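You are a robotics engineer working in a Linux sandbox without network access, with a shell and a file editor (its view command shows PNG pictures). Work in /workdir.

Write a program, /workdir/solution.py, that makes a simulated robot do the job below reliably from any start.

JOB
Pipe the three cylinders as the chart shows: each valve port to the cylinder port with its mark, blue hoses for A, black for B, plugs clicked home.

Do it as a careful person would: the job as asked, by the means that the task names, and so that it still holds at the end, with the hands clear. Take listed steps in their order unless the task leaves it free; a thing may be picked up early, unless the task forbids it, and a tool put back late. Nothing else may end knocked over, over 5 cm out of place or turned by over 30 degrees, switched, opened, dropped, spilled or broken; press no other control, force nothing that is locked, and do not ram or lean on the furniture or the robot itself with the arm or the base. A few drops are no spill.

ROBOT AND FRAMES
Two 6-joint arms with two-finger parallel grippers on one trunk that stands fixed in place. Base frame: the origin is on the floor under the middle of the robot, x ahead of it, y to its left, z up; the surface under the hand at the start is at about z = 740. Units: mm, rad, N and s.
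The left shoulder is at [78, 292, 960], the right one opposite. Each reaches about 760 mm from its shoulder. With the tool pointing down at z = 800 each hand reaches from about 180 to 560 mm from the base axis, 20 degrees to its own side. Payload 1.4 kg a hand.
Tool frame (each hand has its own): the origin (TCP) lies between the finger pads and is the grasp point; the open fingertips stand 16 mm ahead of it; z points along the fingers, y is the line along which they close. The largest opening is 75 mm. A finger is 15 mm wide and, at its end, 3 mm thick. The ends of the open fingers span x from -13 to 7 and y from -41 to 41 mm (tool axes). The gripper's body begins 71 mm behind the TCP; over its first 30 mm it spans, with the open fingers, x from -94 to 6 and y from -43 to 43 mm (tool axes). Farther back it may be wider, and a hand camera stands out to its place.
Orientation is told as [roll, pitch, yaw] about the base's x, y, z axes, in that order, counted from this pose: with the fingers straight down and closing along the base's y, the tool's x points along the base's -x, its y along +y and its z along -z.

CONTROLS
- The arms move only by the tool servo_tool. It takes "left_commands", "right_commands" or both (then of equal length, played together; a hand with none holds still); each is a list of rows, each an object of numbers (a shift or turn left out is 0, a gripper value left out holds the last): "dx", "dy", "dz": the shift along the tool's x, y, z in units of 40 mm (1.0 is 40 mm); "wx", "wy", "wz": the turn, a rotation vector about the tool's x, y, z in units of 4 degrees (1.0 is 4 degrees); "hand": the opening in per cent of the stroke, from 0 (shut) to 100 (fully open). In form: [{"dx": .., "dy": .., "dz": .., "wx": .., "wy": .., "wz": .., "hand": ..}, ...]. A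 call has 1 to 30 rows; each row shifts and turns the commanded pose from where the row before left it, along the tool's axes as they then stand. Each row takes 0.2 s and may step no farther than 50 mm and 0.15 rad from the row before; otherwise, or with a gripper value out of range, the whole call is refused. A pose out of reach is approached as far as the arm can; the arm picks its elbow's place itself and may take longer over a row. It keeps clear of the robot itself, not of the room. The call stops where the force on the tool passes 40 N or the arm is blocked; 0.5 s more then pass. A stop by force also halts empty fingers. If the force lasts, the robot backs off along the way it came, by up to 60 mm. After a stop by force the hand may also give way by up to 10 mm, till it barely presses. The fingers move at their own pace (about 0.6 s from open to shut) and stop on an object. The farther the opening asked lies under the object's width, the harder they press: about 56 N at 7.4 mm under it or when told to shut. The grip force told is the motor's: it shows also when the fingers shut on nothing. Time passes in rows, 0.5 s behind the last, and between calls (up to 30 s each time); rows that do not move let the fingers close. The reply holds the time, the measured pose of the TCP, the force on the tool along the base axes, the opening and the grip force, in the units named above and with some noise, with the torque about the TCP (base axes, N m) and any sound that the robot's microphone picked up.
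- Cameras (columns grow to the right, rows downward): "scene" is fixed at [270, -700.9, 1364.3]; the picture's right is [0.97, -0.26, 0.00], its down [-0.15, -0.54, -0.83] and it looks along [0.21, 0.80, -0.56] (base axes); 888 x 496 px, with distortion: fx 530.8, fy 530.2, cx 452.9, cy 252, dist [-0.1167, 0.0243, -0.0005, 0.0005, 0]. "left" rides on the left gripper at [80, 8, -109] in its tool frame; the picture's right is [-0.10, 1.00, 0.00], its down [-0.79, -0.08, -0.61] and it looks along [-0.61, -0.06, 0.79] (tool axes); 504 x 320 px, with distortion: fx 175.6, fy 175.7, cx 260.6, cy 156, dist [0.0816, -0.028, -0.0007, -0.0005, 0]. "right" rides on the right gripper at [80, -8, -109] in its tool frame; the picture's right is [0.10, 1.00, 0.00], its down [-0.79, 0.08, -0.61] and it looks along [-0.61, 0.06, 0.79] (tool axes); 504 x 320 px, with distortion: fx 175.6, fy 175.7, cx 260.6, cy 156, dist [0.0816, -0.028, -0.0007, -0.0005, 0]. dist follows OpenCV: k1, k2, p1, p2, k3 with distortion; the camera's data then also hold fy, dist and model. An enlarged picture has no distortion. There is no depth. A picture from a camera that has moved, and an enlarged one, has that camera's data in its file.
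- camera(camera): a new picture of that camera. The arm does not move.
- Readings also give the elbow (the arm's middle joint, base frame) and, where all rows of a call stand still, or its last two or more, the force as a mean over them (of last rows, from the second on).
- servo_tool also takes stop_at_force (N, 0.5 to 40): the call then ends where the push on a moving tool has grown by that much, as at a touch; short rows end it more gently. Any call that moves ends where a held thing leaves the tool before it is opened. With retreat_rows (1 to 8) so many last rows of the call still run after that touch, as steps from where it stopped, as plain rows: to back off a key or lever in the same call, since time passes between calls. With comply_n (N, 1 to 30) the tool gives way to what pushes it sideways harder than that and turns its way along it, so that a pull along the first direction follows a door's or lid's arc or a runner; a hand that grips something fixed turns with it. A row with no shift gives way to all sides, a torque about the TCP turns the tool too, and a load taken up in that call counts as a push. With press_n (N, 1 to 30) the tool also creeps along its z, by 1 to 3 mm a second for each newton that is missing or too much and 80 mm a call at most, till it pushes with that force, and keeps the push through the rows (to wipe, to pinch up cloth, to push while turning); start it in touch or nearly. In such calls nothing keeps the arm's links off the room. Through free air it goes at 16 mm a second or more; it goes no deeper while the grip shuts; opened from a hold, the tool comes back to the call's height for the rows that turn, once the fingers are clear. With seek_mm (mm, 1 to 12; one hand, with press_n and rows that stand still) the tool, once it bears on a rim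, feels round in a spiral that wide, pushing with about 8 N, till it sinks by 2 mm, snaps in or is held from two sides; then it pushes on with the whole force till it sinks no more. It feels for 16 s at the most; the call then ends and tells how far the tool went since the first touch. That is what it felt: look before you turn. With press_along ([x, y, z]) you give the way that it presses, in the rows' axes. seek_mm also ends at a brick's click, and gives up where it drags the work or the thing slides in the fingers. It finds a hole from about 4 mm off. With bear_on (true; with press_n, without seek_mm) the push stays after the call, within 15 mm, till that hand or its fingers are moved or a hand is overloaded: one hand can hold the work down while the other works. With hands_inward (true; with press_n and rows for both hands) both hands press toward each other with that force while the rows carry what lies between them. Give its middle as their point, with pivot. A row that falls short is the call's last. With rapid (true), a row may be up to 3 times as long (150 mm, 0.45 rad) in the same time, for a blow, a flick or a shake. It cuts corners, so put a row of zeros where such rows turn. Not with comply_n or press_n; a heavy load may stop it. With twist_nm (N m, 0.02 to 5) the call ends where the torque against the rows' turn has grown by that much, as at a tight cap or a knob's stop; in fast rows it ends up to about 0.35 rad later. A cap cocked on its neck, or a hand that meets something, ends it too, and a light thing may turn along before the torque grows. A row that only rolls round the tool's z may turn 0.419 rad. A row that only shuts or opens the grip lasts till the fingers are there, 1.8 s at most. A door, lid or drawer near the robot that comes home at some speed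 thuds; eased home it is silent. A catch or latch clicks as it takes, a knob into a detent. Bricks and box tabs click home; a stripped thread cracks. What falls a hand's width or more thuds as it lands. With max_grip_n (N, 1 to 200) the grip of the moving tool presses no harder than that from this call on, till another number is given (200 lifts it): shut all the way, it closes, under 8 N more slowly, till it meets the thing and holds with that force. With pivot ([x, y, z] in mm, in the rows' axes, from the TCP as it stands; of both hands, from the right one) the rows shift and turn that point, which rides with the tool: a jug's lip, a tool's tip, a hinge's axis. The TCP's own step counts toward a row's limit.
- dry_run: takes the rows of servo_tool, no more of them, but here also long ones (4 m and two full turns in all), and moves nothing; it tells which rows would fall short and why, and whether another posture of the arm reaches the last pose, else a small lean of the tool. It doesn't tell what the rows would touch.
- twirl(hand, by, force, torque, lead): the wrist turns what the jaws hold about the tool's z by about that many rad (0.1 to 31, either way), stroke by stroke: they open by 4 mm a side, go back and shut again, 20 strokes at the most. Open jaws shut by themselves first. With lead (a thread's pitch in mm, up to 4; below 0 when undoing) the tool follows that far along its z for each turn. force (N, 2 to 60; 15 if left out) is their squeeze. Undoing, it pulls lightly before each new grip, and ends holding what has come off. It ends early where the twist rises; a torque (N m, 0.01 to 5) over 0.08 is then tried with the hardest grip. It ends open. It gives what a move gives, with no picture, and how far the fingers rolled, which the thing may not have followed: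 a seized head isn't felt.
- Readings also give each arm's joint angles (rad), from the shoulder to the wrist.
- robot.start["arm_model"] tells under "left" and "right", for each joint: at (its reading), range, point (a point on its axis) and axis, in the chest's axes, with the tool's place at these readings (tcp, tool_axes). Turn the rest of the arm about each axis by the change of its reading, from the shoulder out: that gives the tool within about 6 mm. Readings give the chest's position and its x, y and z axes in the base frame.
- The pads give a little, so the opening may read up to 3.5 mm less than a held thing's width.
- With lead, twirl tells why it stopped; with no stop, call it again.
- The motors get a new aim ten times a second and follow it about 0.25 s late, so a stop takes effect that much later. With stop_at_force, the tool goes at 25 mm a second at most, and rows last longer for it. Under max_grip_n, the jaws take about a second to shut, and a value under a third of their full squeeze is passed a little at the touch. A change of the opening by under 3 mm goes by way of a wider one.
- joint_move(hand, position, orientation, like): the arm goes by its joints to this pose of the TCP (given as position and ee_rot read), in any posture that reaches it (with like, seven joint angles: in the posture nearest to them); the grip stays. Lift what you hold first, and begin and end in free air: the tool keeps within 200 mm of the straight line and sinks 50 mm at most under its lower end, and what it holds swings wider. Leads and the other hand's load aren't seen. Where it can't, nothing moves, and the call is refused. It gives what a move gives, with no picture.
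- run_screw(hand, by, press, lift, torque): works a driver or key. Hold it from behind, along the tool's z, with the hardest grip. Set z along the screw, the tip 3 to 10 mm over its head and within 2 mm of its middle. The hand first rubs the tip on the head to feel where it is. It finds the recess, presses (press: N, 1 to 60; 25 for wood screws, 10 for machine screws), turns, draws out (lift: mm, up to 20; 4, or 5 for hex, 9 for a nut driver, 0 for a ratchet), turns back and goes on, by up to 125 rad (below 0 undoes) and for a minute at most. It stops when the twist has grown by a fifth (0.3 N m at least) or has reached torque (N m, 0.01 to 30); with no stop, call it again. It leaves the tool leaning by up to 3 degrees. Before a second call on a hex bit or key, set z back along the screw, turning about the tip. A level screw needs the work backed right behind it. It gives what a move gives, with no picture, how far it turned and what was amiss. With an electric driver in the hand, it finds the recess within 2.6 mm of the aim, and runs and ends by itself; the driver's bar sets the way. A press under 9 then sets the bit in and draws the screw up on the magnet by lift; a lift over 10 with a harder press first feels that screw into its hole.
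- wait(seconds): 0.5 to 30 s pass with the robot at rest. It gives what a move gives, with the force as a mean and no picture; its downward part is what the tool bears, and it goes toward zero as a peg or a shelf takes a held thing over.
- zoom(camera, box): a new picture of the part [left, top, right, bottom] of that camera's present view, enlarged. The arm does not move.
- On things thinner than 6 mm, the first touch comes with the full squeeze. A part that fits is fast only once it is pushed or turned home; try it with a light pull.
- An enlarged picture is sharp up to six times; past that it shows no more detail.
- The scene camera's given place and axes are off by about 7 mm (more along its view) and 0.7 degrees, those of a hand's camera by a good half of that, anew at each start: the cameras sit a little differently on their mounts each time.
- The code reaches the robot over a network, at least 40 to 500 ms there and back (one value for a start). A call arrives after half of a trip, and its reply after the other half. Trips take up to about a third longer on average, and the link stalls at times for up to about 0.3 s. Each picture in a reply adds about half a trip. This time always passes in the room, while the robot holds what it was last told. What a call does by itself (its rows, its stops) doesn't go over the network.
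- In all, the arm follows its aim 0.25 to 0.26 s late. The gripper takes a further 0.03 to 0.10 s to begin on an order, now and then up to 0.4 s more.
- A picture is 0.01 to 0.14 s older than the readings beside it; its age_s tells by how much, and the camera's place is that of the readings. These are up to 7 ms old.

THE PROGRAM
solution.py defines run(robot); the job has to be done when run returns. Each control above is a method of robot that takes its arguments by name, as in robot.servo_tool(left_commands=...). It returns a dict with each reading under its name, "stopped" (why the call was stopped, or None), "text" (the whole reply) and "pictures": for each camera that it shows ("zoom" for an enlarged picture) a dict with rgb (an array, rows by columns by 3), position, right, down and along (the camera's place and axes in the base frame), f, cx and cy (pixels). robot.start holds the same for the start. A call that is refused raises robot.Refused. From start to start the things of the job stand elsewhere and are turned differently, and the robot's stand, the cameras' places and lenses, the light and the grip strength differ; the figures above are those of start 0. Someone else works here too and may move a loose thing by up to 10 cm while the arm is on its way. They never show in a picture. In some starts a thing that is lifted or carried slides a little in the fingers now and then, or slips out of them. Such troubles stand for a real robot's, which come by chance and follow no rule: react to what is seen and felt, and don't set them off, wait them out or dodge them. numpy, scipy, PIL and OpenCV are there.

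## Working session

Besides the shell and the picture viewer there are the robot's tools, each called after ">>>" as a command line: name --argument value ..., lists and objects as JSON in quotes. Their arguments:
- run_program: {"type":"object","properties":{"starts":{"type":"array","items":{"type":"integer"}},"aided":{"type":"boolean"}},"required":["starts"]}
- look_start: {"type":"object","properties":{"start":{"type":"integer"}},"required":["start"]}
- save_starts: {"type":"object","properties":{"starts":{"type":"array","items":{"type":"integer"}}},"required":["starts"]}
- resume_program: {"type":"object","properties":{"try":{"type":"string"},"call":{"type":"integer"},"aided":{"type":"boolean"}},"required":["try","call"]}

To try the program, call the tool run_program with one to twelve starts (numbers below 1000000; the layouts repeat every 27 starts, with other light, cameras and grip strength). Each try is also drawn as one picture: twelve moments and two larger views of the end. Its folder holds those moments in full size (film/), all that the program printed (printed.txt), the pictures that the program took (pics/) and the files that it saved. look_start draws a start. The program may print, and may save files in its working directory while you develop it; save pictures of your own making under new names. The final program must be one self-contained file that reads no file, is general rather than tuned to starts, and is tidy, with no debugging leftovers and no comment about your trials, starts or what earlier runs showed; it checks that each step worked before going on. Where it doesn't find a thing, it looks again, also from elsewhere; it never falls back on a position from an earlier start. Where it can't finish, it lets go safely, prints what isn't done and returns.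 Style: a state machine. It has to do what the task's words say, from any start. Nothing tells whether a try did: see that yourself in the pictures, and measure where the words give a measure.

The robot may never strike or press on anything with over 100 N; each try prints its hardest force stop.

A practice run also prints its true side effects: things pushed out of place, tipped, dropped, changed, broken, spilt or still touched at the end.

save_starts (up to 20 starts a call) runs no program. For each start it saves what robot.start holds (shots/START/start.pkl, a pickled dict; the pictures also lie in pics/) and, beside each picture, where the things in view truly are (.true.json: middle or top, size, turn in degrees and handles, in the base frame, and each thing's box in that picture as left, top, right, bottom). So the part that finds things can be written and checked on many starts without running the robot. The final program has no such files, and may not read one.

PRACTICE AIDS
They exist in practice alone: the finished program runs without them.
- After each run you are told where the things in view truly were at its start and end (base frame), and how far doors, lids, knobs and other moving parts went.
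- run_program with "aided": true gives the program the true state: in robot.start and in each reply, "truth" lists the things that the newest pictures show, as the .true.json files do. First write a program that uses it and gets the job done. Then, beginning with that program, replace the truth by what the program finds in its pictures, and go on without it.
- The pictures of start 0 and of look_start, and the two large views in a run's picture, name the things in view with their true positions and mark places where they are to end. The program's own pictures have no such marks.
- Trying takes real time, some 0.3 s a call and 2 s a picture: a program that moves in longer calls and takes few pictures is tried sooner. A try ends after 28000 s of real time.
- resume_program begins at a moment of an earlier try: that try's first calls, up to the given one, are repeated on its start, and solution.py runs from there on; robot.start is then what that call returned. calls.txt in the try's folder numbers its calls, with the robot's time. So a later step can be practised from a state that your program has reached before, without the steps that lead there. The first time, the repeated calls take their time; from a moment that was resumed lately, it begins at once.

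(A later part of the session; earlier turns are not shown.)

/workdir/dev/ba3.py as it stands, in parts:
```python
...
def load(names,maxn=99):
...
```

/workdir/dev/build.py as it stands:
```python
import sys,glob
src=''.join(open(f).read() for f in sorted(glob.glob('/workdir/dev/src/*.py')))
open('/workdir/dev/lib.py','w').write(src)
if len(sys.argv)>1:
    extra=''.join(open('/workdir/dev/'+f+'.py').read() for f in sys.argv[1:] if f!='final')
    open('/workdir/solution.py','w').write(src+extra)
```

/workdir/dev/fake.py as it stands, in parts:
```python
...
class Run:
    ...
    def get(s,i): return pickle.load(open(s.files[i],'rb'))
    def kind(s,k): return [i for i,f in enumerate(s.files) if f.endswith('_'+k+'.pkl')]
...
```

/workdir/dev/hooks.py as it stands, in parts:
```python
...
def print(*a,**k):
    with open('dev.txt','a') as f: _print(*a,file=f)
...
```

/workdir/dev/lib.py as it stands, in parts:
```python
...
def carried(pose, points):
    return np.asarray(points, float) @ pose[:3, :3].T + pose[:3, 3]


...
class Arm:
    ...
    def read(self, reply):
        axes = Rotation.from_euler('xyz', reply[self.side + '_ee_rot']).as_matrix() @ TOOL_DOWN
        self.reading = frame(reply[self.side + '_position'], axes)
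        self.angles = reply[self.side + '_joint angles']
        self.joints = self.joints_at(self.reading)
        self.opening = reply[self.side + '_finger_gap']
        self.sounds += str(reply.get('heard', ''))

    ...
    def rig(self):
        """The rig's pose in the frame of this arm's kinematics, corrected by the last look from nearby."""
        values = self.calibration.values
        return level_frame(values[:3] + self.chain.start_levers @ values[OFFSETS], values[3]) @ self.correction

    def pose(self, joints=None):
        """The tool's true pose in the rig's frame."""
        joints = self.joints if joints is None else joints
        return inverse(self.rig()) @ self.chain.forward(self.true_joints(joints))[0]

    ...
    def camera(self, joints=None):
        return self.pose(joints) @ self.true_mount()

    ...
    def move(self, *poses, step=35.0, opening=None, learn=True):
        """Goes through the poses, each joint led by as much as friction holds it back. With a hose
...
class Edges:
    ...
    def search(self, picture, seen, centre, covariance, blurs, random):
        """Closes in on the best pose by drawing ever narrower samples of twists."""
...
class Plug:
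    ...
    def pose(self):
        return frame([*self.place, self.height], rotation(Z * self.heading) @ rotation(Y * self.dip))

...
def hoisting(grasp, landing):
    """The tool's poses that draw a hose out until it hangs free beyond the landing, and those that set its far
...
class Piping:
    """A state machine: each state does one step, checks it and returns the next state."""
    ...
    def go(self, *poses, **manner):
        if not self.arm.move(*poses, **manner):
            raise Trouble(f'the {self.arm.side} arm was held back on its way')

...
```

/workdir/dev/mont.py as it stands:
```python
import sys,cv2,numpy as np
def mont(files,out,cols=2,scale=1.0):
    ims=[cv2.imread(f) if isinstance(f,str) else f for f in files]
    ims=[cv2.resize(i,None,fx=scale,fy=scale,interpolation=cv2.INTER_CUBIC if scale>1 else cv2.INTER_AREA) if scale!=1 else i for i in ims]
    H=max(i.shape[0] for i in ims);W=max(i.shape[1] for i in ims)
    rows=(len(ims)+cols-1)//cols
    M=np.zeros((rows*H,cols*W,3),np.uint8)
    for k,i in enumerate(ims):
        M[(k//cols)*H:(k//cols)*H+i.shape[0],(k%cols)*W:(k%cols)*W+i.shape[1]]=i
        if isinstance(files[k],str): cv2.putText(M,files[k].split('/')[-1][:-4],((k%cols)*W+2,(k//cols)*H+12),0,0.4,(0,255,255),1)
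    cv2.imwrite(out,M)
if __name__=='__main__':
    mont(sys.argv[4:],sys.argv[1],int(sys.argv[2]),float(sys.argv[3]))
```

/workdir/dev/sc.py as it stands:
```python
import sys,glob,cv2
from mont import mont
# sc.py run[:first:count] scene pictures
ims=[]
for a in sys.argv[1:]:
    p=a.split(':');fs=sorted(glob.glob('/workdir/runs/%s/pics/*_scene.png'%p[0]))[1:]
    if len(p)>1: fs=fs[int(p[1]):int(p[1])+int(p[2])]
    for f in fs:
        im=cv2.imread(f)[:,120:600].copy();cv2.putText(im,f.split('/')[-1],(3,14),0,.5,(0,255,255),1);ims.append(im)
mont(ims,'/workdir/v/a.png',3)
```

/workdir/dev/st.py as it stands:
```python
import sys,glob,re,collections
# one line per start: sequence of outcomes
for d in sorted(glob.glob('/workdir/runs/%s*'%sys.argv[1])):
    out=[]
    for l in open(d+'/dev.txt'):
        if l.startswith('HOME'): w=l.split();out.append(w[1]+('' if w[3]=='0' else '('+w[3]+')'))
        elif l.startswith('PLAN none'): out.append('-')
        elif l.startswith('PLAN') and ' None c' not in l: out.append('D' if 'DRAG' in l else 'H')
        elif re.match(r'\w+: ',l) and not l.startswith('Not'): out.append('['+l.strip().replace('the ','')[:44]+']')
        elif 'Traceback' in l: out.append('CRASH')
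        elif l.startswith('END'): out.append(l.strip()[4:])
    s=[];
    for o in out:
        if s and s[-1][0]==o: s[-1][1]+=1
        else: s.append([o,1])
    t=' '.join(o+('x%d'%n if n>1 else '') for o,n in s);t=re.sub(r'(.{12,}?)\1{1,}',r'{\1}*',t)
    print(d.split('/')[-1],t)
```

>>> run_program --starts '[3,7,8,10,11,12,14,15]'

```text
start 3: the program ran to its end; ended at 1317 s after 693 calls; force stops 0; side effects: none; picture: runs/027_start3/film.png
truly, at the start (base frame, mm): blue air hose middle [242.0, -48.0, 743.0]; blue hose plug middle [244.0, 181.0, 748.0], turned 0.0 degrees; blue hose plug middle [240.0, -276.0, 748.0], turned 180.0 degrees; black air hose middle [299.0, -5.0, 744.0]; black hose plug middle [332.0, 208.0, 748.0], turned -28.0 degrees; black hose plug middle [378.0, -207.0, 749.0], turned -140.0 degrees; blue air hose middle [320.0, -92.0, 743.0]; blue hose plug middle [335.0, 132.0, 748.0], turned 11.0 degrees; blue hose plug middle [295.0, -316.0, 748.0], turned -174.0 degrees; black air hose middle [396.0, 62.0, 743.0]; black hose plug middle [430.0, 288.0, 748.0], turned -9.0 degrees; black hose plug middle [361.0, -164.0, 748.0], turned 172.0 degrees; blue air hose middle [426.0, -160.0, 743.0]; blue hose plug middle [443.0, 67.0, 748.0], turned -6.0 degrees; blue hose plug middle [412.0, -389.0, 748.0], turned 176.0 degrees; black air hose middle [425.0, -22.0, 743.0]
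truly, at the end (base frame, mm): blue air hose middle [269.0, -201.0, 750.0]; blue hose plug middle [247.0, 26.0, 748.0], turned 5.0 degrees; blue hose plug middle [275.0, -428.0, 748.0], turned -178.0 degrees; black air hose middle [342.0, -173.0, 763.0]; black hose plug middle [377.0, -341.0, 748.0], turned 39.0 degrees; black hose plug middle [443.0, -145.0, 790.0], turned -90.0 degrees; blue air hose middle [305.0, -83.0, 743.0]; blue hose plug middle [343.0, 130.0, 748.0], turned 15.0 degrees; blue hose plug middle [278.0, -298.0, 748.0], turned -167.0 degrees; black air hose middle [410.0, 80.0, 744.0]; black hose plug middle [427.0, 307.0, 748.0], turned 2.0 degrees; black hose plug middle [363.0, -140.0, 749.0], turned 163.0 degrees; blue air hose middle [371.0, -248.0, 772.0]; blue hose plug middle [445.0, -250.0, 790.0], turned -89.0 degrees; blue hose plug middle [444.0, -107.0, 790.0], turned -88.0 degrees; black air hose middle [425.0, -22.0, 743.0]
3 plugged

start 7: the program ran to its end; ended at 1449 s after 821 calls; force stops 0; side effects: none; picture: runs/027_start7/film.png
truly, at the start (base frame, mm): blue air hose middle [273.0, -135.0, 743.0]; blue hose plug middle [309.0, 90.0, 748.0], turned -14.0 degrees; blue hose plug middle [267.0, -363.0, 748.0], turned -180.0 degrees; black air hose middle [258.0, -47.0, 743.0]; black hose plug middle [264.0, 182.0, 748.0], turned -4.0 degrees; black hose plug middle [252.0, -275.0, 748.0], turned 178.0 degrees; blue air hose middle [322.0, -147.0, 743.0]; blue hose plug middle [338.0, 81.0, 748.0], turned -8.0 degrees; blue hose plug middle [316.0, -375.0, 748.0], turned 178.0 degrees; black air hose middle [369.0, -11.0, 743.0]; black hose plug middle [383.0, 217.0, 748.0], turned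 -4.0 degrees; black hose plug middle [355.0, -239.0, 748.0], turned 176.0 degrees; blue air hose middle [376.0, -128.0, 743.0]; blue hose plug middle [370.0, 100.0, 749.0], turned 2.0 degrees; blue hose plug middle [376.0, -357.0, 748.0], turned 179.0 degrees; black air hose middle [430.0, -57.0, 743.0]
truly, at the end (base frame, mm): blue air hose middle [377.0, 46.0, 805.0]; blue hose plug middle [445.0, -31.0, 790.0], turned -91.0 degrees; blue hose plug middle [495.0, 22.0, 868.0], turned -90.0 degrees; black air hose middle [360.0, -118.0, 800.0]; black hose plug middle [496.0, -122.0, 868.0], turned -90.0 degrees; black hose plug middle [445.0, -69.0, 790.0], turned -89.0 degrees; blue air hose middle [336.0, 125.0, 763.0]; blue hose plug middle [445.0, 45.0, 790.0], turned -90.0 degrees; blue hose plug middle [445.0, 150.0, 790.0], turned -91.0 degrees; black air hose middle [349.0, 149.0, 772.0]; black hose plug middle [445.0, 7.0, 790.0], turned -90.0 degrees; black hose plug middle [445.0, 295.0, 790.0], turned -90.0 degrees; blue air hose middle [330.0, -178.0, 764.0]; blue hose plug middle [446.0, -250.0, 790.0], turned -89.0 degrees; blue hose plug middle [446.0, -107.0, 790.0], turned -90.0 degrees; black air hose middle [342.0, -269.0, 767.0]
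12 plugged

start 8: the program ran to its end; ended at 1067 s after 586 calls; force stops 0; side effects: none; picture: runs/027_start8/film.png
truly, at the start (base frame, mm): blue air hose middle [324.0, -147.0, 743.0]; blue hose plug middle [298.0, 77.0, 748.0], turned 14.0 degrees; blue hose plug middle [297.0, -372.0, 748.0], turned 167.0 degrees; black air hose middle [319.0, -65.0, 744.0]; black hose plug middle [344.0, 155.0, 748.0], turned 11.0 degrees; black hose plug middle [295.0, -287.0, 748.0], turned -170.0 degrees; blue air hose middle [377.0, -78.0, 743.0]; blue hose plug middle [391.0, 150.0, 748.0], turned -3.0 degrees; blue hose plug middle [363.0, -306.0, 748.0], turned 176.0 degrees; black air hose middle [404.0, -5.0, 743.0]; black hose plug middle [399.0, 223.0, 748.0], turned 1.0 degrees; black hose plug middle [409.0, -234.0, 748.0], turned -179.0 degrees; blue air hose middle [446.0, -97.0, 743.0]; blue hose plug middle [444.0, 132.0, 748.0], turned 0.0 degrees; blue hose plug middle [447.0, -325.0, 748.0], turned -180.0 degrees; black air hose middle [486.0, -58.0, 743.0]
truly, at the end (base frame, mm): blue air hose middle [325.0, -149.0, 743.0]; blue hose plug middle [298.0, 75.0, 748.0], turned 14.0 degrees; blue hose plug middle [297.0, -373.0, 748.0], turned 166.0 degrees; black air hose middle [314.0, -64.0, 744.0]; black hose plug middle [340.0, 162.0, 748.0], turned -3.0 degrees; black hose plug middle [295.0, -287.0, 748.0], turned -170.0 degrees; blue air hose middle [312.0, 39.0, 730.0]; blue hose plug middle [495.0, 45.0, 790.0], turned -90.0 degrees; blue hose plug middle [241.0, 36.0, 558.0], turned 55.0 degrees; black air hose middle [394.0, -269.0, 764.0]; black hose plug middle [495.0, -395.0, 790.0], turned -90.0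 degrees; black hose plug middle [495.0, -145.0, 790.0], turned -90.0 degrees; blue air hose middle [380.0, -177.0, 765.0]; blue hose plug middle [495.0, -250.0, 790.0], turned -90.0 degrees; blue hose plug middle [495.0, -107.0, 790.0], turned -90.0 degrees; black air hose middle [403.0, 149.0, 762.0]
^^^^^^^^^^^^^^^^^^^^^^^^^
  File "solution.py", line 1947, in choose
    t=_time.time();hoses=s.hoses;m=_ch(s,*a,**k);F=lambda e:'?' if e is None else _fmt(e)
                                   ~~~^^^^^^^^^^
  File "solution.py", line 1470, in choose
    best = min(drags, key=lambda move: move.cost, default=best)
  File "solution.py", line 1436, in drag
    hidden = max(HOSE_LENGTH - distances_along(route)[-1], 0) * unit(route[-1] - route[-4])
                                                                                 ~~~~~^^^^
IndexError: index -4 is out of bounds for axis 0 with size 2

7 plugged

start 10: the program ran to its end; ended at 1148 s after 688 calls; force stops 0; side effects: none; picture: runs/027_start10/film.png
truly, at the start (base frame, mm): blue air hose middle [301.0, -185.0, 744.0]; blue hose plug middle [256.0, 29.0, 748.0], turned -7.0 degrees; blue hose plug middle [354.0, -400.0, 748.0], turned 177.0 degrees; black air hose middle [272.0, -64.0, 743.0]; black hose plug middle [285.0, 164.0, 748.0], turned -3.0 degrees; black hose plug middle [254.0, -291.0, 748.0], turned 176.0 degrees; blue air hose middle [317.0, -89.0, 744.0]; blue hose plug middle [341.0, 138.0, 748.0], turned -6.0 degrees; blue hose plug middle [295.0, -316.0, 748.0], turned 176.0 degrees; black air hose middle [373.0, 74.0, 743.0]; black hose plug middle [380.0, 302.0, 748.0], turned -2.0 degrees; black hose plug middle [366.0, -154.0, 748.0], turned 178.0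 degrees; blue air hose middle [383.0, -68.0, 743.0]; blue hose plug middle [386.0, 160.0, 748.0], turned -2.0 degrees; blue hose plug middle [381.0, -297.0, 748.0], turned 180.0 degrees; black air hose middle [430.0, 48.0, 743.0]
truly, at the end (base frame, mm): blue air hose middle [288.0, -175.0, 744.0]; blue hose plug middle [256.0, 42.0, 748.0], turned -17.0 degrees; blue hose plug middle [355.0, -392.0, 748.0], turned -165.0 degrees; black air hose middle [272.0, -64.0, 743.0]; black hose plug middle [285.0, 164.0, 748.0], turned -3.0 degrees; black hose plug middle [254.0, -291.0, 748.0], turned 176.0 degrees; blue air hose middle [315.0, -89.0, 744.0]; blue hose plug middle [341.0, 138.0, 748.0], turned -5.0 degrees; blue hose plug middle [295.0, -316.0, 748.0], turned 177.0 degrees; black air hose middle [257.0, 12.0, 715.0]; black hose plug middle [445.0, 7.0, 790.0], turned -90.0 degrees; black hose plug middle [187.0, 15.0, 532.0], turned 99.0 degrees; blue air hose middle [329.0, -177.0, 767.0]; blue hose plug middle [445.0, -250.0, 790.0], turned -90.0 degrees; blue hose plug middle [445.0, -107.0, 790.0], turned -90.0 degrees; black air hose middle [343.0, -271.0, 767.0]
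5 plugged

start 11: the program ran to its end; ended at 811 s after 523 calls; force stops 0; side effects: none; picture: runs/027_start11/film.png
truly, at the start (base frame, mm): blue air hose middle [296.0, -63.0, 743.0]; blue hose plug middle [297.0, 165.0, 748.0], turned 0.0 degrees; blue hose plug middle [295.0, -292.0, 748.0], turned 180.0 degrees; black air hose middle [344.0, 117.0, 744.0]; black hose plug middle [323.0, 345.0, 748.0], turned 5.0 degrees; black hose plug middle [364.0, -111.0, 748.0], turned -178.0 degrees; blue air hose middle [362.0, -4.0, 743.0]; blue hose plug middle [374.0, 224.0, 748.0], turned -2.0 degrees; blue hose plug middle [353.0, -232.0, 748.0], turned 179.0 degrees; black air hose middle [415.0, 51.0, 743.0]; black hose plug middle [422.0, 279.0, 748.0], turned -2.0 degrees; black hose plug middle [407.0, -177.0, 748.0], turned 178.0 degrees; blue air hose middle [425.0, -45.0, 743.0]; blue hose plug middle [444.0, 183.0, 748.0], turned -5.0 degrees; blue hose plug middle [406.0, -273.0, 748.0], turned 175.0 degrees; black air hose middle [476.0, 20.0, 743.0]
truly, at the end (base frame, mm): blue air hose middle [296.0, -63.0, 743.0]; blue hose plug middle [297.0, 166.0, 748.0], turned 0.0 degrees; blue hose plug middle [295.0, -292.0, 748.0], turned 180.0 degrees; black air hose middle [344.0, 117.0, 744.0]; black hose plug middle [323.0, 345.0, 748.0], turned 5.0 degrees; black hose plug middle [364.0, -111.0, 748.0], turned -178.0 degrees; blue air hose middle [362.0, -4.0, 743.0]; blue hose plug middle [374.0, 224.0, 748.0], turned -2.0 degrees; blue hose plug middle [353.0, -232.0, 748.0], turned 179.0 degrees; black air hose middle [415.0, 51.0, 743.0]; black hose plug middle [422.0, 279.0, 748.0], turned -2.0 degrees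; black hose plug middle [407.0, -177.0, 748.0], turned 178.0 degrees; blue air hose middle [425.0, -42.0, 743.0]; blue hose plug middle [440.0, 186.0, 748.0], turned -4.0 degrees; blue hose plug middle [407.0, -270.0, 748.0], turned 175.0 degrees; black air hose middle [315.0, 69.0, 739.0]
1 plugged

start 12: the program ran to its end; ended at 1581 s after 913 calls; force stops 1, the hardest at 40 N; side effects: none; picture: runs/027_start12/film.png
truly, at the start (base frame, mm): blue air hose middle [261.0, 48.0, 743.0]; blue hose plug middle [255.0, 276.0, 748.0], turned 1.0 degrees; blue hose plug middle [267.0, -181.0, 748.0], turned -179.0 degrees; black air hose middle [299.0, 48.0, 743.0]; black hose plug middle [292.0, 276.0, 748.0], turned 2.0 degrees; black hose plug middle [307.0, -181.0, 748.0], turned -178.0 degrees; blue air hose middle [340.0, -42.0, 743.0]; blue hose plug middle [330.0, 186.0, 748.0], turned 3.0 degrees; blue hose plug middle [350.0, -270.0, 748.0], turned -177.0 degrees; black air hose middle [365.0, 59.0, 743.0]; black hose plug middle [371.0, 288.0, 748.0], turned -2.0 degrees; black hose plug middle [359.0, -169.0, 748.0], turned 178.0 degrees; blue air hose middle [398.0, -29.0, 743.0]; blue hose plug middle [402.0, 200.0, 748.0], turned -1.0 degrees; blue hose plug middle [394.0, -257.0, 748.0], turned 179.0 degrees; black air hose middle [418.0, 60.0, 743.0]
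truly, at the end (base frame, mm): blue air hose middle [363.0, 70.0, 797.0]; blue hose plug middle [445.0, 19.0, 790.0], turned -90.0 degrees; blue hose plug middle [495.0, 72.0, 868.0], turned -90.0 degrees; black air hose middle [371.0, -34.0, 791.0]; black hose plug middle [445.0, -19.0, 790.0], turned -90.0 degrees; black hose plug middle [496.0, -72.0, 868.0], turned -90.0 degrees; blue air hose middle [328.0, 149.0, 763.0]; blue hose plug middle [445.0, 95.0, 790.0], turned -90.0 degrees; blue hose plug middle [445.0, 200.0, 790.0], turned -91.0 degrees; black air hose middle [370.0, -201.0, 774.0]; black hose plug middle [446.0, -345.0, 790.0], turned -90.0 degrees; black hose plug middle [444.0, -95.0, 790.0], turned -90.0 degrees; blue air hose middle [336.0, -141.0, 765.0]; blue hose plug middle [446.0, -200.0, 790.0], turned -90.0 degrees; blue hose plug middle [446.0, -57.0, 790.0], turned -90.0 degrees; black air hose middle [349.0, 199.0, 772.0]
12 plugged

start 14: the program ran to its end; ended at 1545 s after 883 calls; force stops 0; side effects: none; picture: runs/027_start14/film.png
truly, at the start (base frame, mm): blue air hose middle [254.0, -39.0, 743.0]; blue hose plug middle [246.0, 189.0, 748.0], turned 2.0 degrees; blue hose plug middle [262.0, -267.0, 748.0], turned -178.0 degrees; black air hose middle [305.0, 25.0, 743.0]; black hose plug middle [302.0, 253.0, 748.0], turned 1.0 degrees; black hose plug middle [308.0, -204.0, 748.0], turned -179.0 degrees; blue air hose middle [329.0, -91.0, 743.0]; blue hose plug middle [344.0, 137.0, 748.0], turned -4.0 degrees; blue hose plug middle [314.0, -319.0, 748.0], turned 176.0 degrees; black air hose middle [356.0, 55.0, 743.0]; black hose plug middle [344.0, 283.0, 748.0], turned 3.0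 degrees; black hose plug middle [369.0, -173.0, 748.0], turned -177.0 degrees; blue air hose middle [384.0, -36.0, 743.0]; blue hose plug middle [393.0, 192.0, 748.0], turned -2.0 degrees; blue hose plug middle [375.0, -265.0, 748.0], turned 178.0 degrees; black air hose middle [421.0, 43.0, 743.0]
truly, at the end (base frame, mm): blue air hose middle [329.0, -124.0, 765.0]; blue hose plug middle [445.0, -200.0, 790.0], turned -90.0 degrees; blue hose plug middle [445.0, -57.0, 790.0], turned -90.0 degrees; black air hose middle [308.0, 25.0, 743.0]; black hose plug middle [305.0, 253.0, 748.0], turned 7.0 degrees; black hose plug middle [307.0, -204.0, 748.0], turned 179.0 degrees; blue air hose middle [331.0, -91.0, 743.0]; blue hose plug middle [347.0, 137.0, 748.0], turned 1.0 degrees; blue hose plug middle [314.0, -319.0, 748.0], turned 175.0 degrees; black air hose middle [354.0, 201.0, 762.0]; black hose plug middle [445.0, 57.0, 790.0], turned -90.0 degrees; black hose plug middle [445.0, 345.0, 790.0], turned -90.0 degrees; blue air hose middle [359.0, 201.0, 760.0]; blue hose plug middle [451.0, 79.0, 748.0], turned 24.0 degrees; blue hose plug middle [285.0, 360.0, 750.0], turned 63.0 degrees; black air hose middle [347.0, -219.0, 763.0]
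7 plugged

start 15: the program ran to its end; ended at 2300 s after 1322 calls; force stops 1, the hardest at 40 N; side effects: none; picture: runs/027_start15/film.png
truly, at the start (base frame, mm): blue air hose middle [314.0, -210.0, 743.0]; blue hose plug middle [306.0, 8.0, 748.0], turned -18.0 degrees; blue hose plug middle [334.0, -431.0, 748.0], turned 168.0 degrees; black air hose middle [323.0, -123.0, 744.0]; black hose plug middle [357.0, 103.0, 748.0], turned -8.0 degrees; black hose plug middle [298.0, -349.0, 748.0], turned -178.0 degrees; blue air hose middle [398.0, -274.0, 743.0]; blue hose plug middle [377.0, -47.0, 748.0], turned 5.0 degrees; blue hose plug middle [419.0, -502.0, 748.0], turned -175.0 degrees; black air hose middle [413.0, -70.0, 743.0]; black hose plug middle [414.0, 159.0, 748.0], turned 0.0 degrees; black hose plug middle [412.0, -298.0, 748.0], turned 180.0 degrees; blue air hose middle [433.0, -185.0, 743.0]; blue hose plug middle [446.0, 43.0, 748.0], turned -3.0 degrees; blue hose plug middle [421.0, -414.0, 748.0], turned 177.0 degrees; black air hose middle [468.0, -70.0, 743.0]
truly, at the end (base frame, mm): blue air hose middle [422.0, -68.0, 788.0]; blue hose plug middle [494.0, -56.0, 790.0], turned -88.0 degrees; blue hose plug middle [495.0, 50.0, 790.0], turned -90.0 degrees; black air hose middle [431.0, -195.0, 808.0]; black hose plug middle [545.0, -222.0, 868.0], turned 90.0 degrees; black hose plug middle [495.0, -169.0, 790.0], turned -90.0 degrees; blue air hose middle [386.0, -296.0, 764.0]; blue hose plug middle [495.0, -350.0, 790.0], turned -90.0 degrees; blue hose plug middle [495.0, -207.0, 790.0], turned -90.0 degrees; black air hose middle [404.0, 50.0, 761.0]; black hose plug middle [495.0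, -93.0, 790.0], turned -90.0 degrees; black hose plug middle [495.0, 195.0, 790.0], turned -90.0 degrees; blue air hose middle [426.0, -145.0, 832.0]; blue hose plug middle [545.0, -78.0, 868.0], turned 91.0 degrees; blue hose plug middle [486.0, -131.0, 788.0], turned 90.0 degrees; black air hose middle [392.0, -366.0, 768.0]
12 plugged
```

```bash
cd /workdir/dev; python3 st.py 027 | cut -c1-700; grep -h CPU ../runs/027*/dev.txt | head -3
```

```text
027_start10 v3B c3B v3A c3A v1B - D [drag: fingers shut to 16 mm, not on one hose{] -x5 [survey: no plug can be taken}*] calls 688 real 1872
027_start11 v1B - D{ - D [drag: left arm was held back on its way]}* - D - D - H [pick: plug is not where it was seen] - D - D calls 523 real 1467
027_start12 v1A c1A v1B c1B v3B(1) - D - D c3B v3A c3A H v2B v2A c2B(1) Dx2 c2A calls 913 real 2189
027_start14 v3B c3B v3A c3A v1B c1B v1A{ - D - D - D}* - Dx3 calls 883 real 2258
027_start15 v3A c3A v3B c3B v1B(1) c1B [hoist: left arm was held back on its way] [align: plug sits too badly in fingers for va] c1A(3) Dx2 v1A v2A v2B Dx2 c2B{ - D - D - D}* c2A(3) calls 1322 real 3060
027_start3 v3A c3A v3B{ -x5 [survey: no plug can be taken]}* - D H [pick: plug is not where it was seen] - D - D H D [align: right arm was held back on its way] - D - [align: right arm was held back on its way] [lay_down: right arm was held back on its way] calls 693 real 2103
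027_start7 v3A c3A v3B c3B v1A c1A v1B c1B v2A v2B(2) c2B - D c2A calls 821 real 2077
027_start8 v3B c3B v3A c3A v1B(2) - D c1B v1A - D - D - CRASH [IndexError: index -4 is out of bounds for ax] calls 586 real 1475
CPU {'calibrate': 11, 'survey': 28, 'count': 195, 'plan': 262, 'pick': 9, 'hoist': 1, 'align': 9, 'enter': 9, 'press': 0, 'release': 0, 'confirm': 7, 'drag': 0, 'recover': 0}
CPU {'calibrate': 15, 'survey': 19, 'count': 198, 'plan': 165, 'pick': 3, 'hoist': 1, 'align': 2, 'enter': 2, 'press': 0, 'release': 0, 'confirm': 2, 'drag': 2, 'recover': 0}
CPU {'calibrate': 18, 'survey': 19, 'count': 99, 'plan': 117, 'pick': 20, 'hoist': 2, 'align': 22, 'enter': 23, 'press': 0, 'release': 0, 'confirm': 18, 'back_out': 0, 'drag': 1, 'lay_down': 0, 'inspect': 23}
```

```bash
cd /workdir/dev; cat > ld.py <<'E'
import sys,glob,re
for d in sorted(glob.glob('/workdir/runs/%s*'%sys.argv[1])):
    out=[];cur=None;home=False
    for l in open(d+'/dev.txt'):
        if l.startswith('PLAN') and 'land' in l and 'DRAG' not in l:
            m=re.findall(r'\((-?\d+),(-?\d+),(-?\d+)',l);cur=(re.search(r'-> (\w+)',l).group(1),l.split()[2][0],m[0],m[-1]);home=False
        elif l.startswith('HOME') and cur: home=True
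        elif l.startswith('   links') and cur and home:
            w=[x for x in l.split() if cur[0] in x];e=re.search(r'\((-?\d+),(-?\d+),(-?\d+)',w[0]) if w else None
            out.append('%s%s %s,%s>%s,%s=%s'%(cur[0],cur[1],*cur[2][:2],*cur[3][:2],','.join(e.groups()) if e else '?'));cur=None
    print(d.split('start')[-1],' | '.join(out))
E
python3 ld.py 027; python3 sc.py 027_start11:0:2 027_start10:4:2 027_start8:4:4
```

```text
10 v3Br -52,-129>-105,-460=-130,-453,-90 | v3Ar -86,-248>-105,-422=-227,-406,-105 | v1Bl -88,354>-105,422=?
11 v1Bl -53,248>-105,422=?
12 v1Al -138,185>-105,460=-102,446,83 | v1Bl -40,288>-105,422=-76,428,87 | v3Br -109,-167>-105,-460=? | v3Ar -73,-252>-105,-422=-99,-392,-82 | v2Al -213,277>-105,384=-115,332,59
14 v3Br -44,-184>-105,-460=-106,-422,-79 | v3Ar -205,-268>-105,-422=-107,-399,-62 | v1Bl -125,284>-105,422=-239,399,111 | v1Al -76,191>-125,425=?
15 v3Ar -97,-352>-105,-422=-20,-399,-68 | v3Br -45,-146>-105,-460=-24,-419,-49 | v1Bl -104,310>-105,422=-130,423,92 | c1Ar -182,-289>-105,-165=-205,-104,-131 | v2Br -220,-201>-130,-384=-136,-353,-71
3 v3Ar -56,-339>-105,-422=-116,-390,-81 | v3Br -91,-155>-105,-460=?
7 v3Ar -91,-308>-105,-422=-100,-388,-89 | v3Br -36,219>-105,-460=-97,-411,-83 | v1Al -129,130>-105,460=-230,434,123 | v1Bl -85,266>-105,422=-224,408,111 | v2Br -214,-193>-130,-384=-158,-384,-81
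8 v3Br -109,-181>-105,-460=-104,-413,-80 | v3Ar -69,-276>-105,-422=-105,-421,-66 | v1Bl -36,222>-105,422=-15,377,64 | v1Al -127,197>-125,425=?
```

View /workdir/v/a.png

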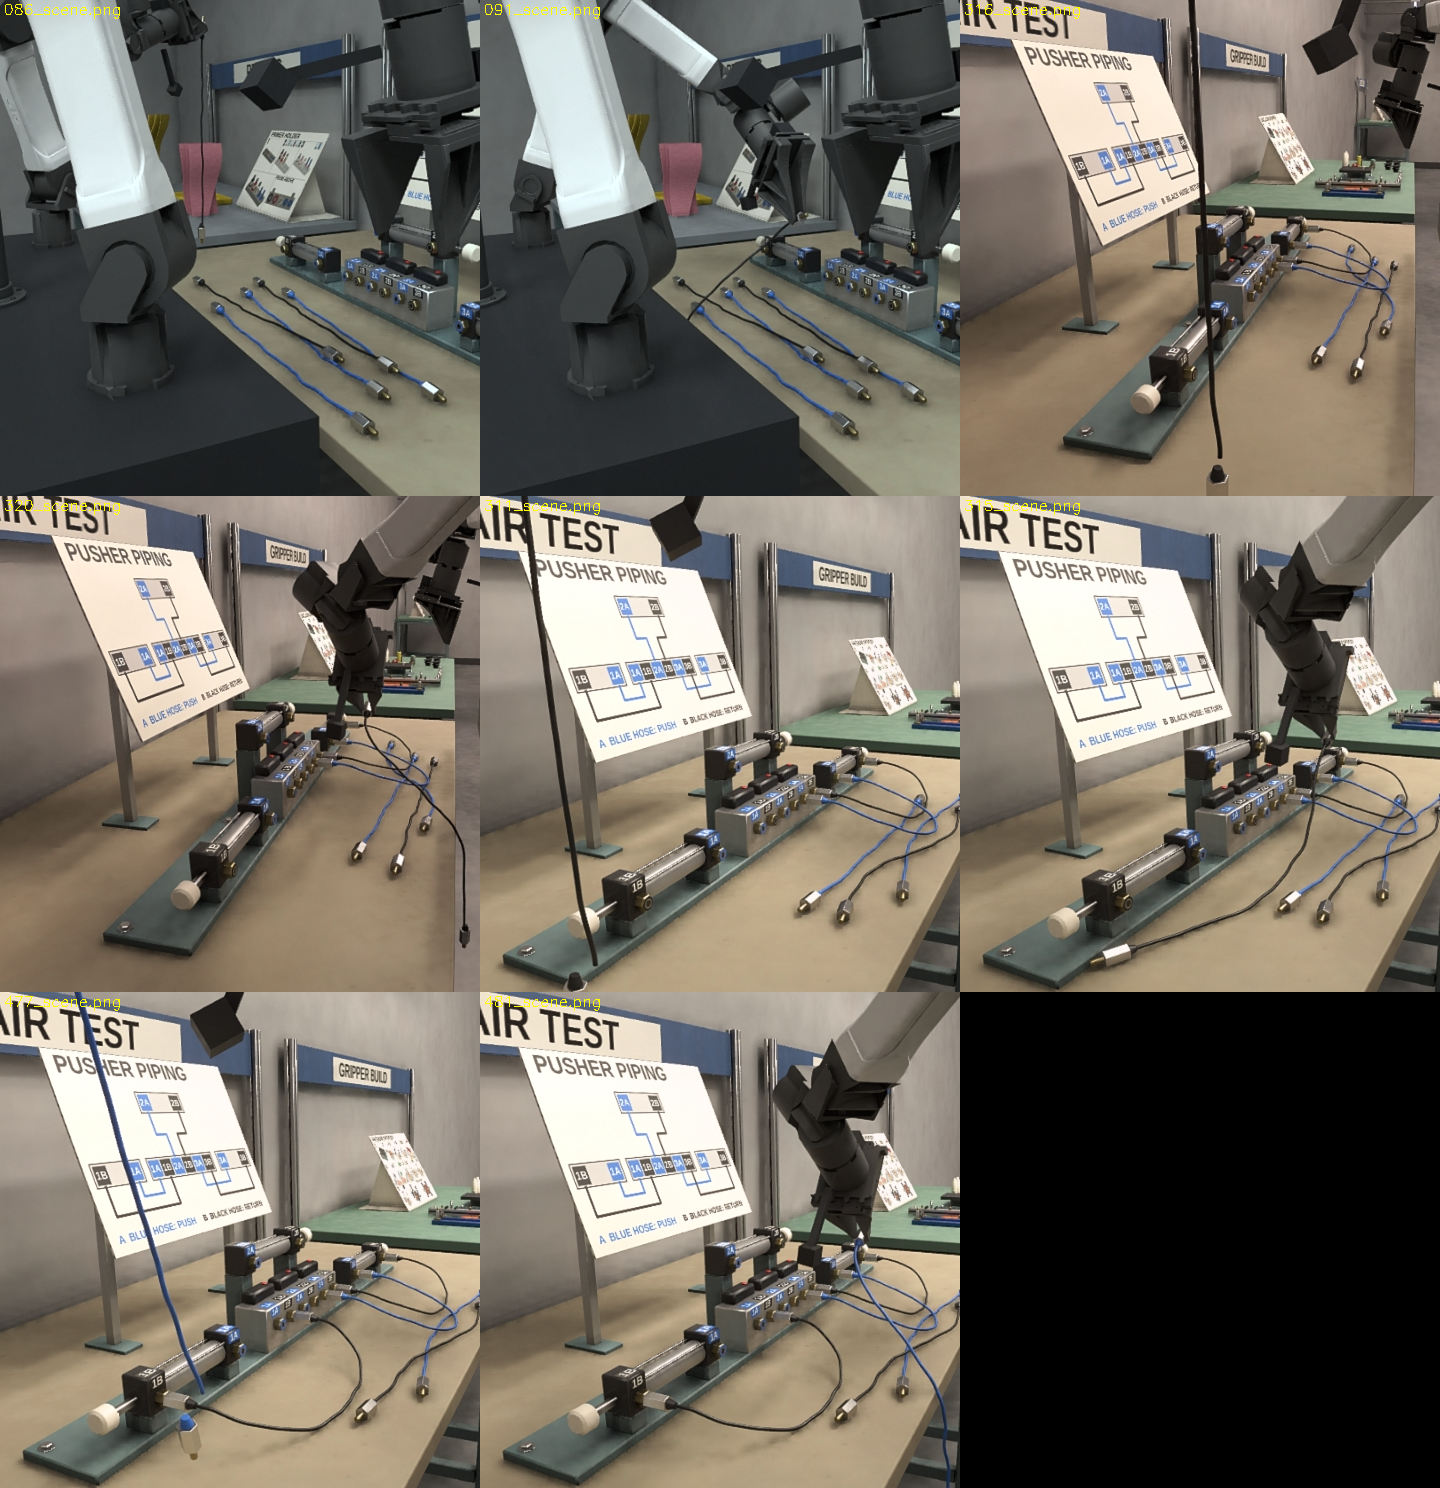

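```bash
cd /workdir/dev; cat > exp1.py <<'E'

def _tr(s,tag):
    r=s.robot.camera(camera='scene');a=s.arm;top=(a.pose()@s.held)[:3,3];T=[t for t in r['truth'] if 'plug' in t['name']]
    P=np.array([t.get('middle',t.get('top')) for t in T],float);b=carried(a.rig(),top)
    if not hasattr(s,'p0'): s.p0=P
    M=[p for p in P if np.linalg.norm(s.p0-p,axis=1).min()>25 or not tag]
    print('TR',tag,'t%.1f'%r['time'],'top',top,*[(p-[*b[:2],740]).round().astype(int) for p in M])
def hoist(s):
    arm,landing=s.arm,s.move.landing;rise,arc=hoisting(s.move.grasp,landing);_tr(s,'start')
    s.go(*rise,learn=False);arm.towing=False
    for k in range(10): _tr(s,'hang')
    s.robot.wait(seconds=5)
    for k in range(4): _tr(s,'hang5')
    s.go(arc[0],step=2.2,learn=False)
    for k in range(4): _tr(s,'set')
    for p in arc[1:]:
        s.go(p,step=16,learn=False);_tr(s,'arc');_tr(s,'arc')
    return None
Piping.hoist=hoist;Piping.finish=lambda s:None
E
python3 build.py hooks exp1; python3 -c "
import json;print(json.load(open('/workdir/shots/11/pics/000_scene.true.json')))" | cut -c1-500
```

```text
{'time_s': 0.0, 'things': [{'name': 'blue air hose', 'centre': [296.0, -63.0, 743.0], 'corners': [[297.0, 142.0, 748.0], [295.0, -268.0, 748.0], [295.0, -268.0, 748.0], [297.0, 142.0, 748.0]], 'top_z': 748.0, 'box': [341, 310, 471, 415]}, {'name': 'blue hose plug', 'centre': [297.0, 165.0, 748.0], 'size': [17.0, 15.0, 49.0], 'yaw': 0.0, 'tilt': 90, 'foot_top_z': [740.0, 755.0], 'box': [330, 302, 345, 315]}, {'name': 'blue hose plug', 'centre': [295.0, -292.0, 748.0], 'size': [17.0, 15.0, 49.0], 
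```

>>> run_program --starts '[11,10]' --aided true

```text
start 11: the program ran to its end; ended at 107 s after 58 calls; force stops 0; side effects: pp black hose3 a is still touched; picture: runs/028_start11/film.png
truly, at the start (base frame, mm): blue air hose middle [296.0, -63.0, 743.0]; blue hose plug middle [297.0, 165.0, 748.0], turned 0.0 degrees; blue hose plug middle [295.0, -292.0, 748.0], turned 180.0 degrees; black air hose middle [344.0, 117.0, 744.0]; black hose plug middle [323.0, 345.0, 748.0], turned 5.0 degrees; black hose plug middle [364.0, -111.0, 748.0], turned -178.0 degrees; blue air hose middle [362.0, -4.0, 743.0]; blue hose plug middle [374.0, 224.0, 748.0], turned -2.0 degrees; blue hose plug middle [353.0, -232.0, 748.0], turned 179.0 degrees; black air hose middle [415.0, 51.0, 743.0]; black hose plug middle [422.0, 279.0, 748.0], turned -2.0 degrees; black hose plug middle [407.0, -177.0, 748.0], turned 178.0 degrees; blue air hose middle [425.0, -45.0, 743.0]; blue hose plug middle [444.0, 183.0, 748.0], turned -5.0 degrees; blue hose plug middle [406.0, -273.0, 748.0], turned 175.0 degrees; black air hose middle [476.0, 20.0, 743.0]
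truly, at the end (base frame, mm): blue air hose middle [296.0, -63.0, 743.0]; blue hose plug middle [297.0, 165.0, 748.0], turned 0.0 degrees; blue hose plug middle [295.0, -292.0, 748.0], turned 180.0 degrees; black air hose middle [344.0, 117.0, 744.0]; black hose plug middle [323.0, 345.0, 748.0], turned 5.0 degrees; black hose plug middle [364.0, -111.0, 748.0], turned -178.0 degrees; blue air hose middle [362.0, -4.0, 743.0]; blue hose plug middle [374.0, 224.0, 748.0], turned -2.0 degrees; blue hose plug middle [353.0, -232.0, 748.0], turned 179.0 degrees; black air hose middle [415.0, 51.0, 743.0]; black hose plug middle [422.0, 279.0, 748.0], turned -2.0 degrees; black hose plug middle [407.0, -177.0, 748.0], turned 178.0 degrees; blue air hose middle [425.0, -45.0, 743.0]; blue hose plug middle [444.0, 183.0, 748.0], turned -5.0 degrees; blue hose plug middle [406.0, -273.0, 748.0], turned 175.0 degrees; black air hose middle [474.0, 30.0, 776.0]
                                                                        ~~~^^^^^^^^^^^
  File "solution.py", line 1986, in _tr
    M=[p for p in P if np.linalg.norm(s.p0-p,axis=1).min()>25 or not tag]
                       ~~~~~~~~~~~~~~^^^^^^^^^^^^^^^
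    return sqrt(add.reduce(s, axis=axis, keepdims=keepdims))
                ~~~~~~~~~~^^^^^^^^^^^^^^^^^^^^^^^^^^^^^^^^^
numpy.exceptions.AxisError: axis 1 is out of bounds for array of dimension 1

0 plugged

start 10: the program ran to its end; ended at 112 s after 59 calls; force stops 0; side effects: pp black hose3 b is still touched; picture: runs/028_start10/film.png
truly, at the start (base frame, mm): blue air hose middle [301.0, -185.0, 744.0]; blue hose plug middle [256.0, 29.0, 748.0], turned -7.0 degrees; blue hose plug middle [354.0, -400.0, 748.0], turned 177.0 degrees; black air hose middle [272.0, -64.0, 743.0]; black hose plug middle [285.0, 164.0, 748.0], turned -3.0 degrees; black hose plug middle [254.0, -291.0, 748.0], turned 176.0 degrees; blue air hose middle [317.0, -89.0, 744.0]; blue hose plug middle [341.0, 138.0, 748.0], turned -6.0 degrees; blue hose plug middle [295.0, -316.0, 748.0], turned 176.0 degrees; black air hose middle [373.0, 74.0, 743.0]; black hose plug middle [380.0, 302.0, 748.0], turned -2.0 degrees; black hose plug middle [366.0, -154.0, 748.0], turned 178.0 degrees; blue air hose middle [383.0, -68.0, 743.0]; blue hose plug middle [386.0, 160.0, 748.0], turned -2.0 degrees; blue hose plug middle [381.0, -297.0, 748.0], turned 180.0 degrees; black air hose middle [430.0, 48.0, 743.0]
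truly, at the end (base frame, mm): blue air hose middle [301.0, -185.0, 744.0]; blue hose plug middle [256.0, 29.0, 748.0], turned -7.0 degrees; blue hose plug middle [354.0, -400.0, 748.0], turned 177.0 degrees; black air hose middle [272.0, -64.0, 743.0]; black hose plug middle [285.0, 164.0, 748.0], turned -3.0 degrees; black hose plug middle [254.0, -291.0, 748.0], turned 176.0 degrees; blue air hose middle [317.0, -89.0, 744.0]; blue hose plug middle [341.0, 138.0, 748.0], turned -6.0 degrees; blue hose plug middle [295.0, -316.0, 748.0], turned 176.0 degrees; black air hose middle [373.0, 74.0, 743.0]; black hose plug middle [380.0, 302.0, 748.0], turned -2.0 degrees; black hose plug middle [366.0, -154.0, 748.0], turned 178.0 degrees; blue air hose middle [383.0, -68.0, 743.0]; blue hose plug middle [386.0, 160.0, 748.0], turned -2.0 degrees; blue hose plug middle [381.0, -297.0, 748.0], turned 180.0 degrees; black air hose middle [421.0, 38.0, 775.0]
                                                                        ~~~^^^^^^^^^^^
  File "solution.py", line 1986, in _tr
    M=[p for p in P if np.linalg.norm(s.p0-p,axis=1).min()>25 or not tag]
                       ~~~~~~~~~~~~~~^^^^^^^^^^^^^^^
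    return sqrt(add.reduce(s, axis=axis, keepdims=keepdims))
                ~~~~~~~~~~^^^^^^^^^^^^^^^^^^^^^^^^^^^^^^^^^
numpy.exceptions.AxisError: axis 1 is out of bounds for array of dimension 1

0 plugged
```

```bash
cd /workdir/dev; grep -hE '^TR|^PLAN|Error' ../runs/028*/dev.txt | cut -c1-130
```

```text
PLAN 8s right bla(-52,-129,-92|0.81) sw 12 ln 0 t 30 gc 1.3 -> v3B None c 10 land bla(-105,-460,-90|0.00) pic 46
numpy.exceptions.AxisError: axis 1 is out of bounds for array of dimension 1
PLAN 7s left bla(-53,246,91|0.79) sw 0 ln 0 t 30 gc 0.0 -> v1B None c 22 land bla(-105,422,90|0.00) pic 50
numpy.exceptions.AxisError: axis 1 is out of bounds for array of dimension 1
```

```bash
cd /workdir/dev; python3 - <<'E'
from fake import *
R=Run('028_start11');t=R.get(0)['start']['truth'];print(type(t),len(t),str(t)[:300])
i=R.kind('pic')[-1];t=R.get(i)['truth'];print(len(t),str(t)[:400])
i=R.kind('pic')[-3];t=R.get(i)['truth'];print(len(t),[x['name'] for x in t])
E
tail -12 ../runs/028_start11/dev.txt | cut -c1-120; tail -3 ../runs/028_start11/calls.txt | cut -c1-200; ls ../runs/028_start11/pics | tail -4
```

```text
<class 'list'> 16 [{'name': 'blue air hose', 'centre': [296.0, -63.0, 743.0], 'corners': [[297.0, 142.0, 748.0], [295.0, -268.0, 748.0], [295.0, -268.0, 748.0], [297.0, 142.0, 748.0]], 'top_z': 748.0}, {'name': 'blue hose plug', 'centre': [297.0, 165.0, 748.0], 'size': [17.0, 15.0, 49.0], 'yaw': 0.0, 'tilt': 90, 'foo
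16 [{'name': 'blue air hose', 'centre': [296.0, -63.0, 743.0], 'corners': [[297.0, 142.0, 748.0], [295.0, -268.0, 748.0], [295.0, -268.0, 748.0], [297.0, 142.0, 748.0]], 'top_z': 748.0}, {'name': 'blue hose plug', 'centre': [297.0, 165.0, 748.0], 'size': [17.0, 15.0, 49.0], 'yaw': 0.0, 'tilt': 90, 'foot_top_z': [740.0, 755.0]}, {'name': 'blue hose plug', 'centre': [295.0, -292.0, 748.0], 'size': [17.
16 ['blue air hose', 'blue hose plug', 'blue hose plug', 'black air hose', 'black hose plug', 'black hose plug', 'blue air hose', 'blue hose plug', 'blue hose plug', 'black air hose', 'black hose plug', 'black hose plug', 'blue air hose', 'blue hose plug', 'blue hose plug', 'black air hose']
    arm,landing=s.arm,s.move.landing;rise,arc=hoisting(s.move.grasp,landing);_tr(s,'start')
                                                                             ~~~^^^^^^^^^^^
  File "solution.py", line 1986, in _tr
    M=[p for p in P if np.linalg.norm(s.p0-p,axis=1).min()>25 or not tag]
                       ~~~~~~~~~~~~~~^^^^^^^^^^^^^^^
    return sqrt(add.reduce(s, axis=axis, keepdims=keepdims))
                ~~~~~~~~~~^^^^^^^^^^^^^^^^^^^^^^^^^^^^^^^^^
numpy.exceptions.AxisError: axis 1 is out of bounds for array of dimension 1

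CPU {'calibrate': 19, 'survey': 2, 'count': 7, 'plan': 15, 'pick': 1}
END calls 58 real 126
56 104.9 s servo_tool
57 106.5 s servo_tool
58 106.6 s camera
061_zoom.json
061_zoom.png
068_scene.json
068_scene.png
```

```bash
cd /workdir/dev; python3 - <<'E'
s=open('exp1.py').read()
i=s.index("def _tr");j=s.index("def hoist")
s=s[:i]+'''def _tr(s,tag):
    r=s.robot.camera(camera='scene');a=s.arm;top=(a.pose()@s.held)[:3,3];T=[t for t in r['truth'] if 'air' in t['name']]
    t=max(T,key=lambda t:t['top_z']);b=carried(a.rig(),top);C=np.unique((np.array(t['corners'])-[*b[:2],740]).round().astype(int),axis=0)
    print('TR',tag,'t%.1f'%r['time'],'top',top,*C[np.argsort(-C[:,2])],(np.array(t['centre'])-[*b[:2],740]).round(),t['top_z']-740)
'''+s[j:]
open('exp1.py','w').write(s)
E
python3 build.py hooks exp1
```

```text
(no output)
```

>>> run_program --starts '[11]' --aided true

```text
start 11: the program ran to its end; ended at 91 s after 60 calls; force stops 0; side effects: pp black hose3 a is still touched; picture: runs/029_start11/film.png
truly, at the start (base frame, mm): blue air hose middle [296.0, -63.0, 743.0]; blue hose plug middle [297.0, 165.0, 748.0], turned 0.0 degrees; blue hose plug middle [295.0, -292.0, 748.0], turned 180.0 degrees; black air hose middle [344.0, 117.0, 744.0]; black hose plug middle [323.0, 345.0, 748.0], turned 5.0 degrees; black hose plug middle [364.0, -111.0, 748.0], turned -178.0 degrees; blue air hose middle [362.0, -4.0, 743.0]; blue hose plug middle [374.0, 224.0, 748.0], turned -2.0 degrees; blue hose plug middle [353.0, -232.0, 748.0], turned 179.0 degrees; black air hose middle [415.0, 51.0, 743.0]; black hose plug middle [422.0, 279.0, 748.0], turned -2.0 degrees; black hose plug middle [407.0, -177.0, 748.0], turned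 178.0 degrees; blue air hose middle [425.0, -45.0, 743.0]; blue hose plug middle [444.0, 183.0, 748.0], turned -5.0 degrees; blue hose plug middle [406.0, -273.0, 748.0], turned 175.0 degrees; black air hose middle [476.0, 20.0, 743.0]
truly, at the end (base frame, mm): blue air hose middle [296.0, -63.0, 743.0]; blue hose plug middle [297.0, 165.0, 748.0], turned 0.0 degrees; blue hose plug middle [295.0, -292.0, 748.0], turned 180.0 degrees; black air hose middle [344.0, 117.0, 744.0]; black hose plug middle [323.0, 345.0, 748.0], turned 5.0 degrees; black hose plug middle [364.0, -111.0, 748.0], turned -178.0 degrees; blue air hose middle [362.0, -4.0, 743.0]; blue hose plug middle [374.0, 224.0, 748.0], turned -2.0 degrees; blue hose plug middle [353.0, -232.0, 748.0], turned 179.0 degrees; black air hose middle [415.0, 51.0, 743.0]; black hose plug middle [422.0, 279.0, 748.0], turned -2.0 degrees; black hose plug middle [407.0, -177.0, 748.0], turned 178.0 degrees; blue air hose middle [425.0, -45.0, 743.0]; blue hose plug middle [444.0, 183.0, 748.0], turned -5.0 degrees; blue hose plug middle [406.0, -273.0, 748.0], turned 175.0 degrees; black air hose middle [465.0, 31.0, 776.0]
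t call last):
  File "solution.py", line 1977, in run
    try: J.run()
         ~~~~~^^
  File "solution.py", line 1508, in run
    state = state()
  File "solution.py", line 1987, in hoist
    arm,landing=s.arm,s.move.landing;rise,arc=hoisting(s.move.grasp,landing);_tr(s,'start')
                                                                             ~~~^^^^^^^^^^^
  File "solution.py", line 1985, in _tr
    print('TR',tag,'t%.1f'%r['time'],'top',top,*C[np.argsort(-C[:,2])],(np.array(t['centre'])-[*b[:2],740]).round(),t['top_z']-740)
                           ~^^^^^^^^
KeyError: 'time'

0 plugged
```

```bash
cd /workdir/dev; grep -hE '^TR|^PLAN|Error' ../runs/029*/dev.txt | cut -c1-160
```

```text
PLAN 5s left bla(-52,248,92|0.83) sw 0 ln 0 t 30 gc 0.0 -> v1B None c 22 land bla(-105,422,90|0.00) pic 46
KeyError: 'time'
```

```bash
cd /workdir/dev; sed -i "s/'t%.1f'%r\['time'\]/_CALLS[0]/" exp1.py; python3 build.py hooks exp1
```

```text
(no output)
```

>>> run_program --starts '[11]' --aided true

```text
start 11: the program ran to its end; ended at 136 s after 96 calls; force stops 0; side effects: pp black hose3 a is still touched; picture: runs/030_start11/film.png
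truly, at the start (base frame, mm): blue air hose middle [296.0, -63.0, 743.0]; blue hose plug middle [297.0, 165.0, 748.0], turned 0.0 degrees; blue hose plug middle [295.0, -292.0, 748.0], turned 180.0 degrees; black air hose middle [344.0, 117.0, 744.0]; black hose plug middle [323.0, 345.0, 748.0], turned 5.0 degrees; black hose plug middle [364.0, -111.0, 748.0], turned -178.0 degrees; blue air hose middle [362.0, -4.0, 743.0]; blue hose plug middle [374.0, 224.0, 748.0], turned -2.0 degrees; blue hose plug middle [353.0, -232.0, 748.0], turned 179.0 degrees; black air hose middle [415.0, 51.0, 743.0]; black hose plug middle [422.0, 279.0, 748.0], turned -2.0 degrees; black hose plug middle [407.0, -177.0, 748.0], turned 178.0 degrees; blue air hose middle [425.0, -45.0, 743.0]; blue hose plug middle [444.0, 183.0, 748.0], turned -5.0 degrees; blue hose plug middle [406.0, -273.0, 748.0], turned 175.0 degrees; black air hose middle [476.0, 20.0, 743.0]
truly, at the end (base frame, mm): blue air hose middle [296.0, -63.0, 743.0]; blue hose plug middle [297.0, 165.0, 748.0], turned 0.0 degrees; blue hose plug middle [295.0, -292.0, 748.0], turned 180.0 degrees; black air hose middle [344.0, 117.0, 744.0]; black hose plug middle [323.0, 345.0, 748.0], turned 5.0 degrees; black hose plug middle [364.0, -111.0, 748.0], turned -178.0 degrees; blue air hose middle [362.0, -4.0, 743.0]; blue hose plug middle [374.0, 224.0, 748.0], turned -2.0 degrees; blue hose plug middle [353.0, -232.0, 748.0], turned 179.0 degrees; black air hose middle [414.0, 51.0, 743.0]; black hose plug middle [422.0, 279.0, 748.0], turned -4.0 degrees; black hose plug middle [407.0, -177.0, 748.0], turned 178.0 degrees; blue air hose middle [427.0, 5.0, 743.0]; blue hose plug middle [430.0, 233.0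, 748.0], turned 1.0 degrees; blue hose plug middle [414.0, -223.0, 748.0], turned 174.0 degrees; black air hose middle [404.0, 195.0, 788.0]
0 plugged
```

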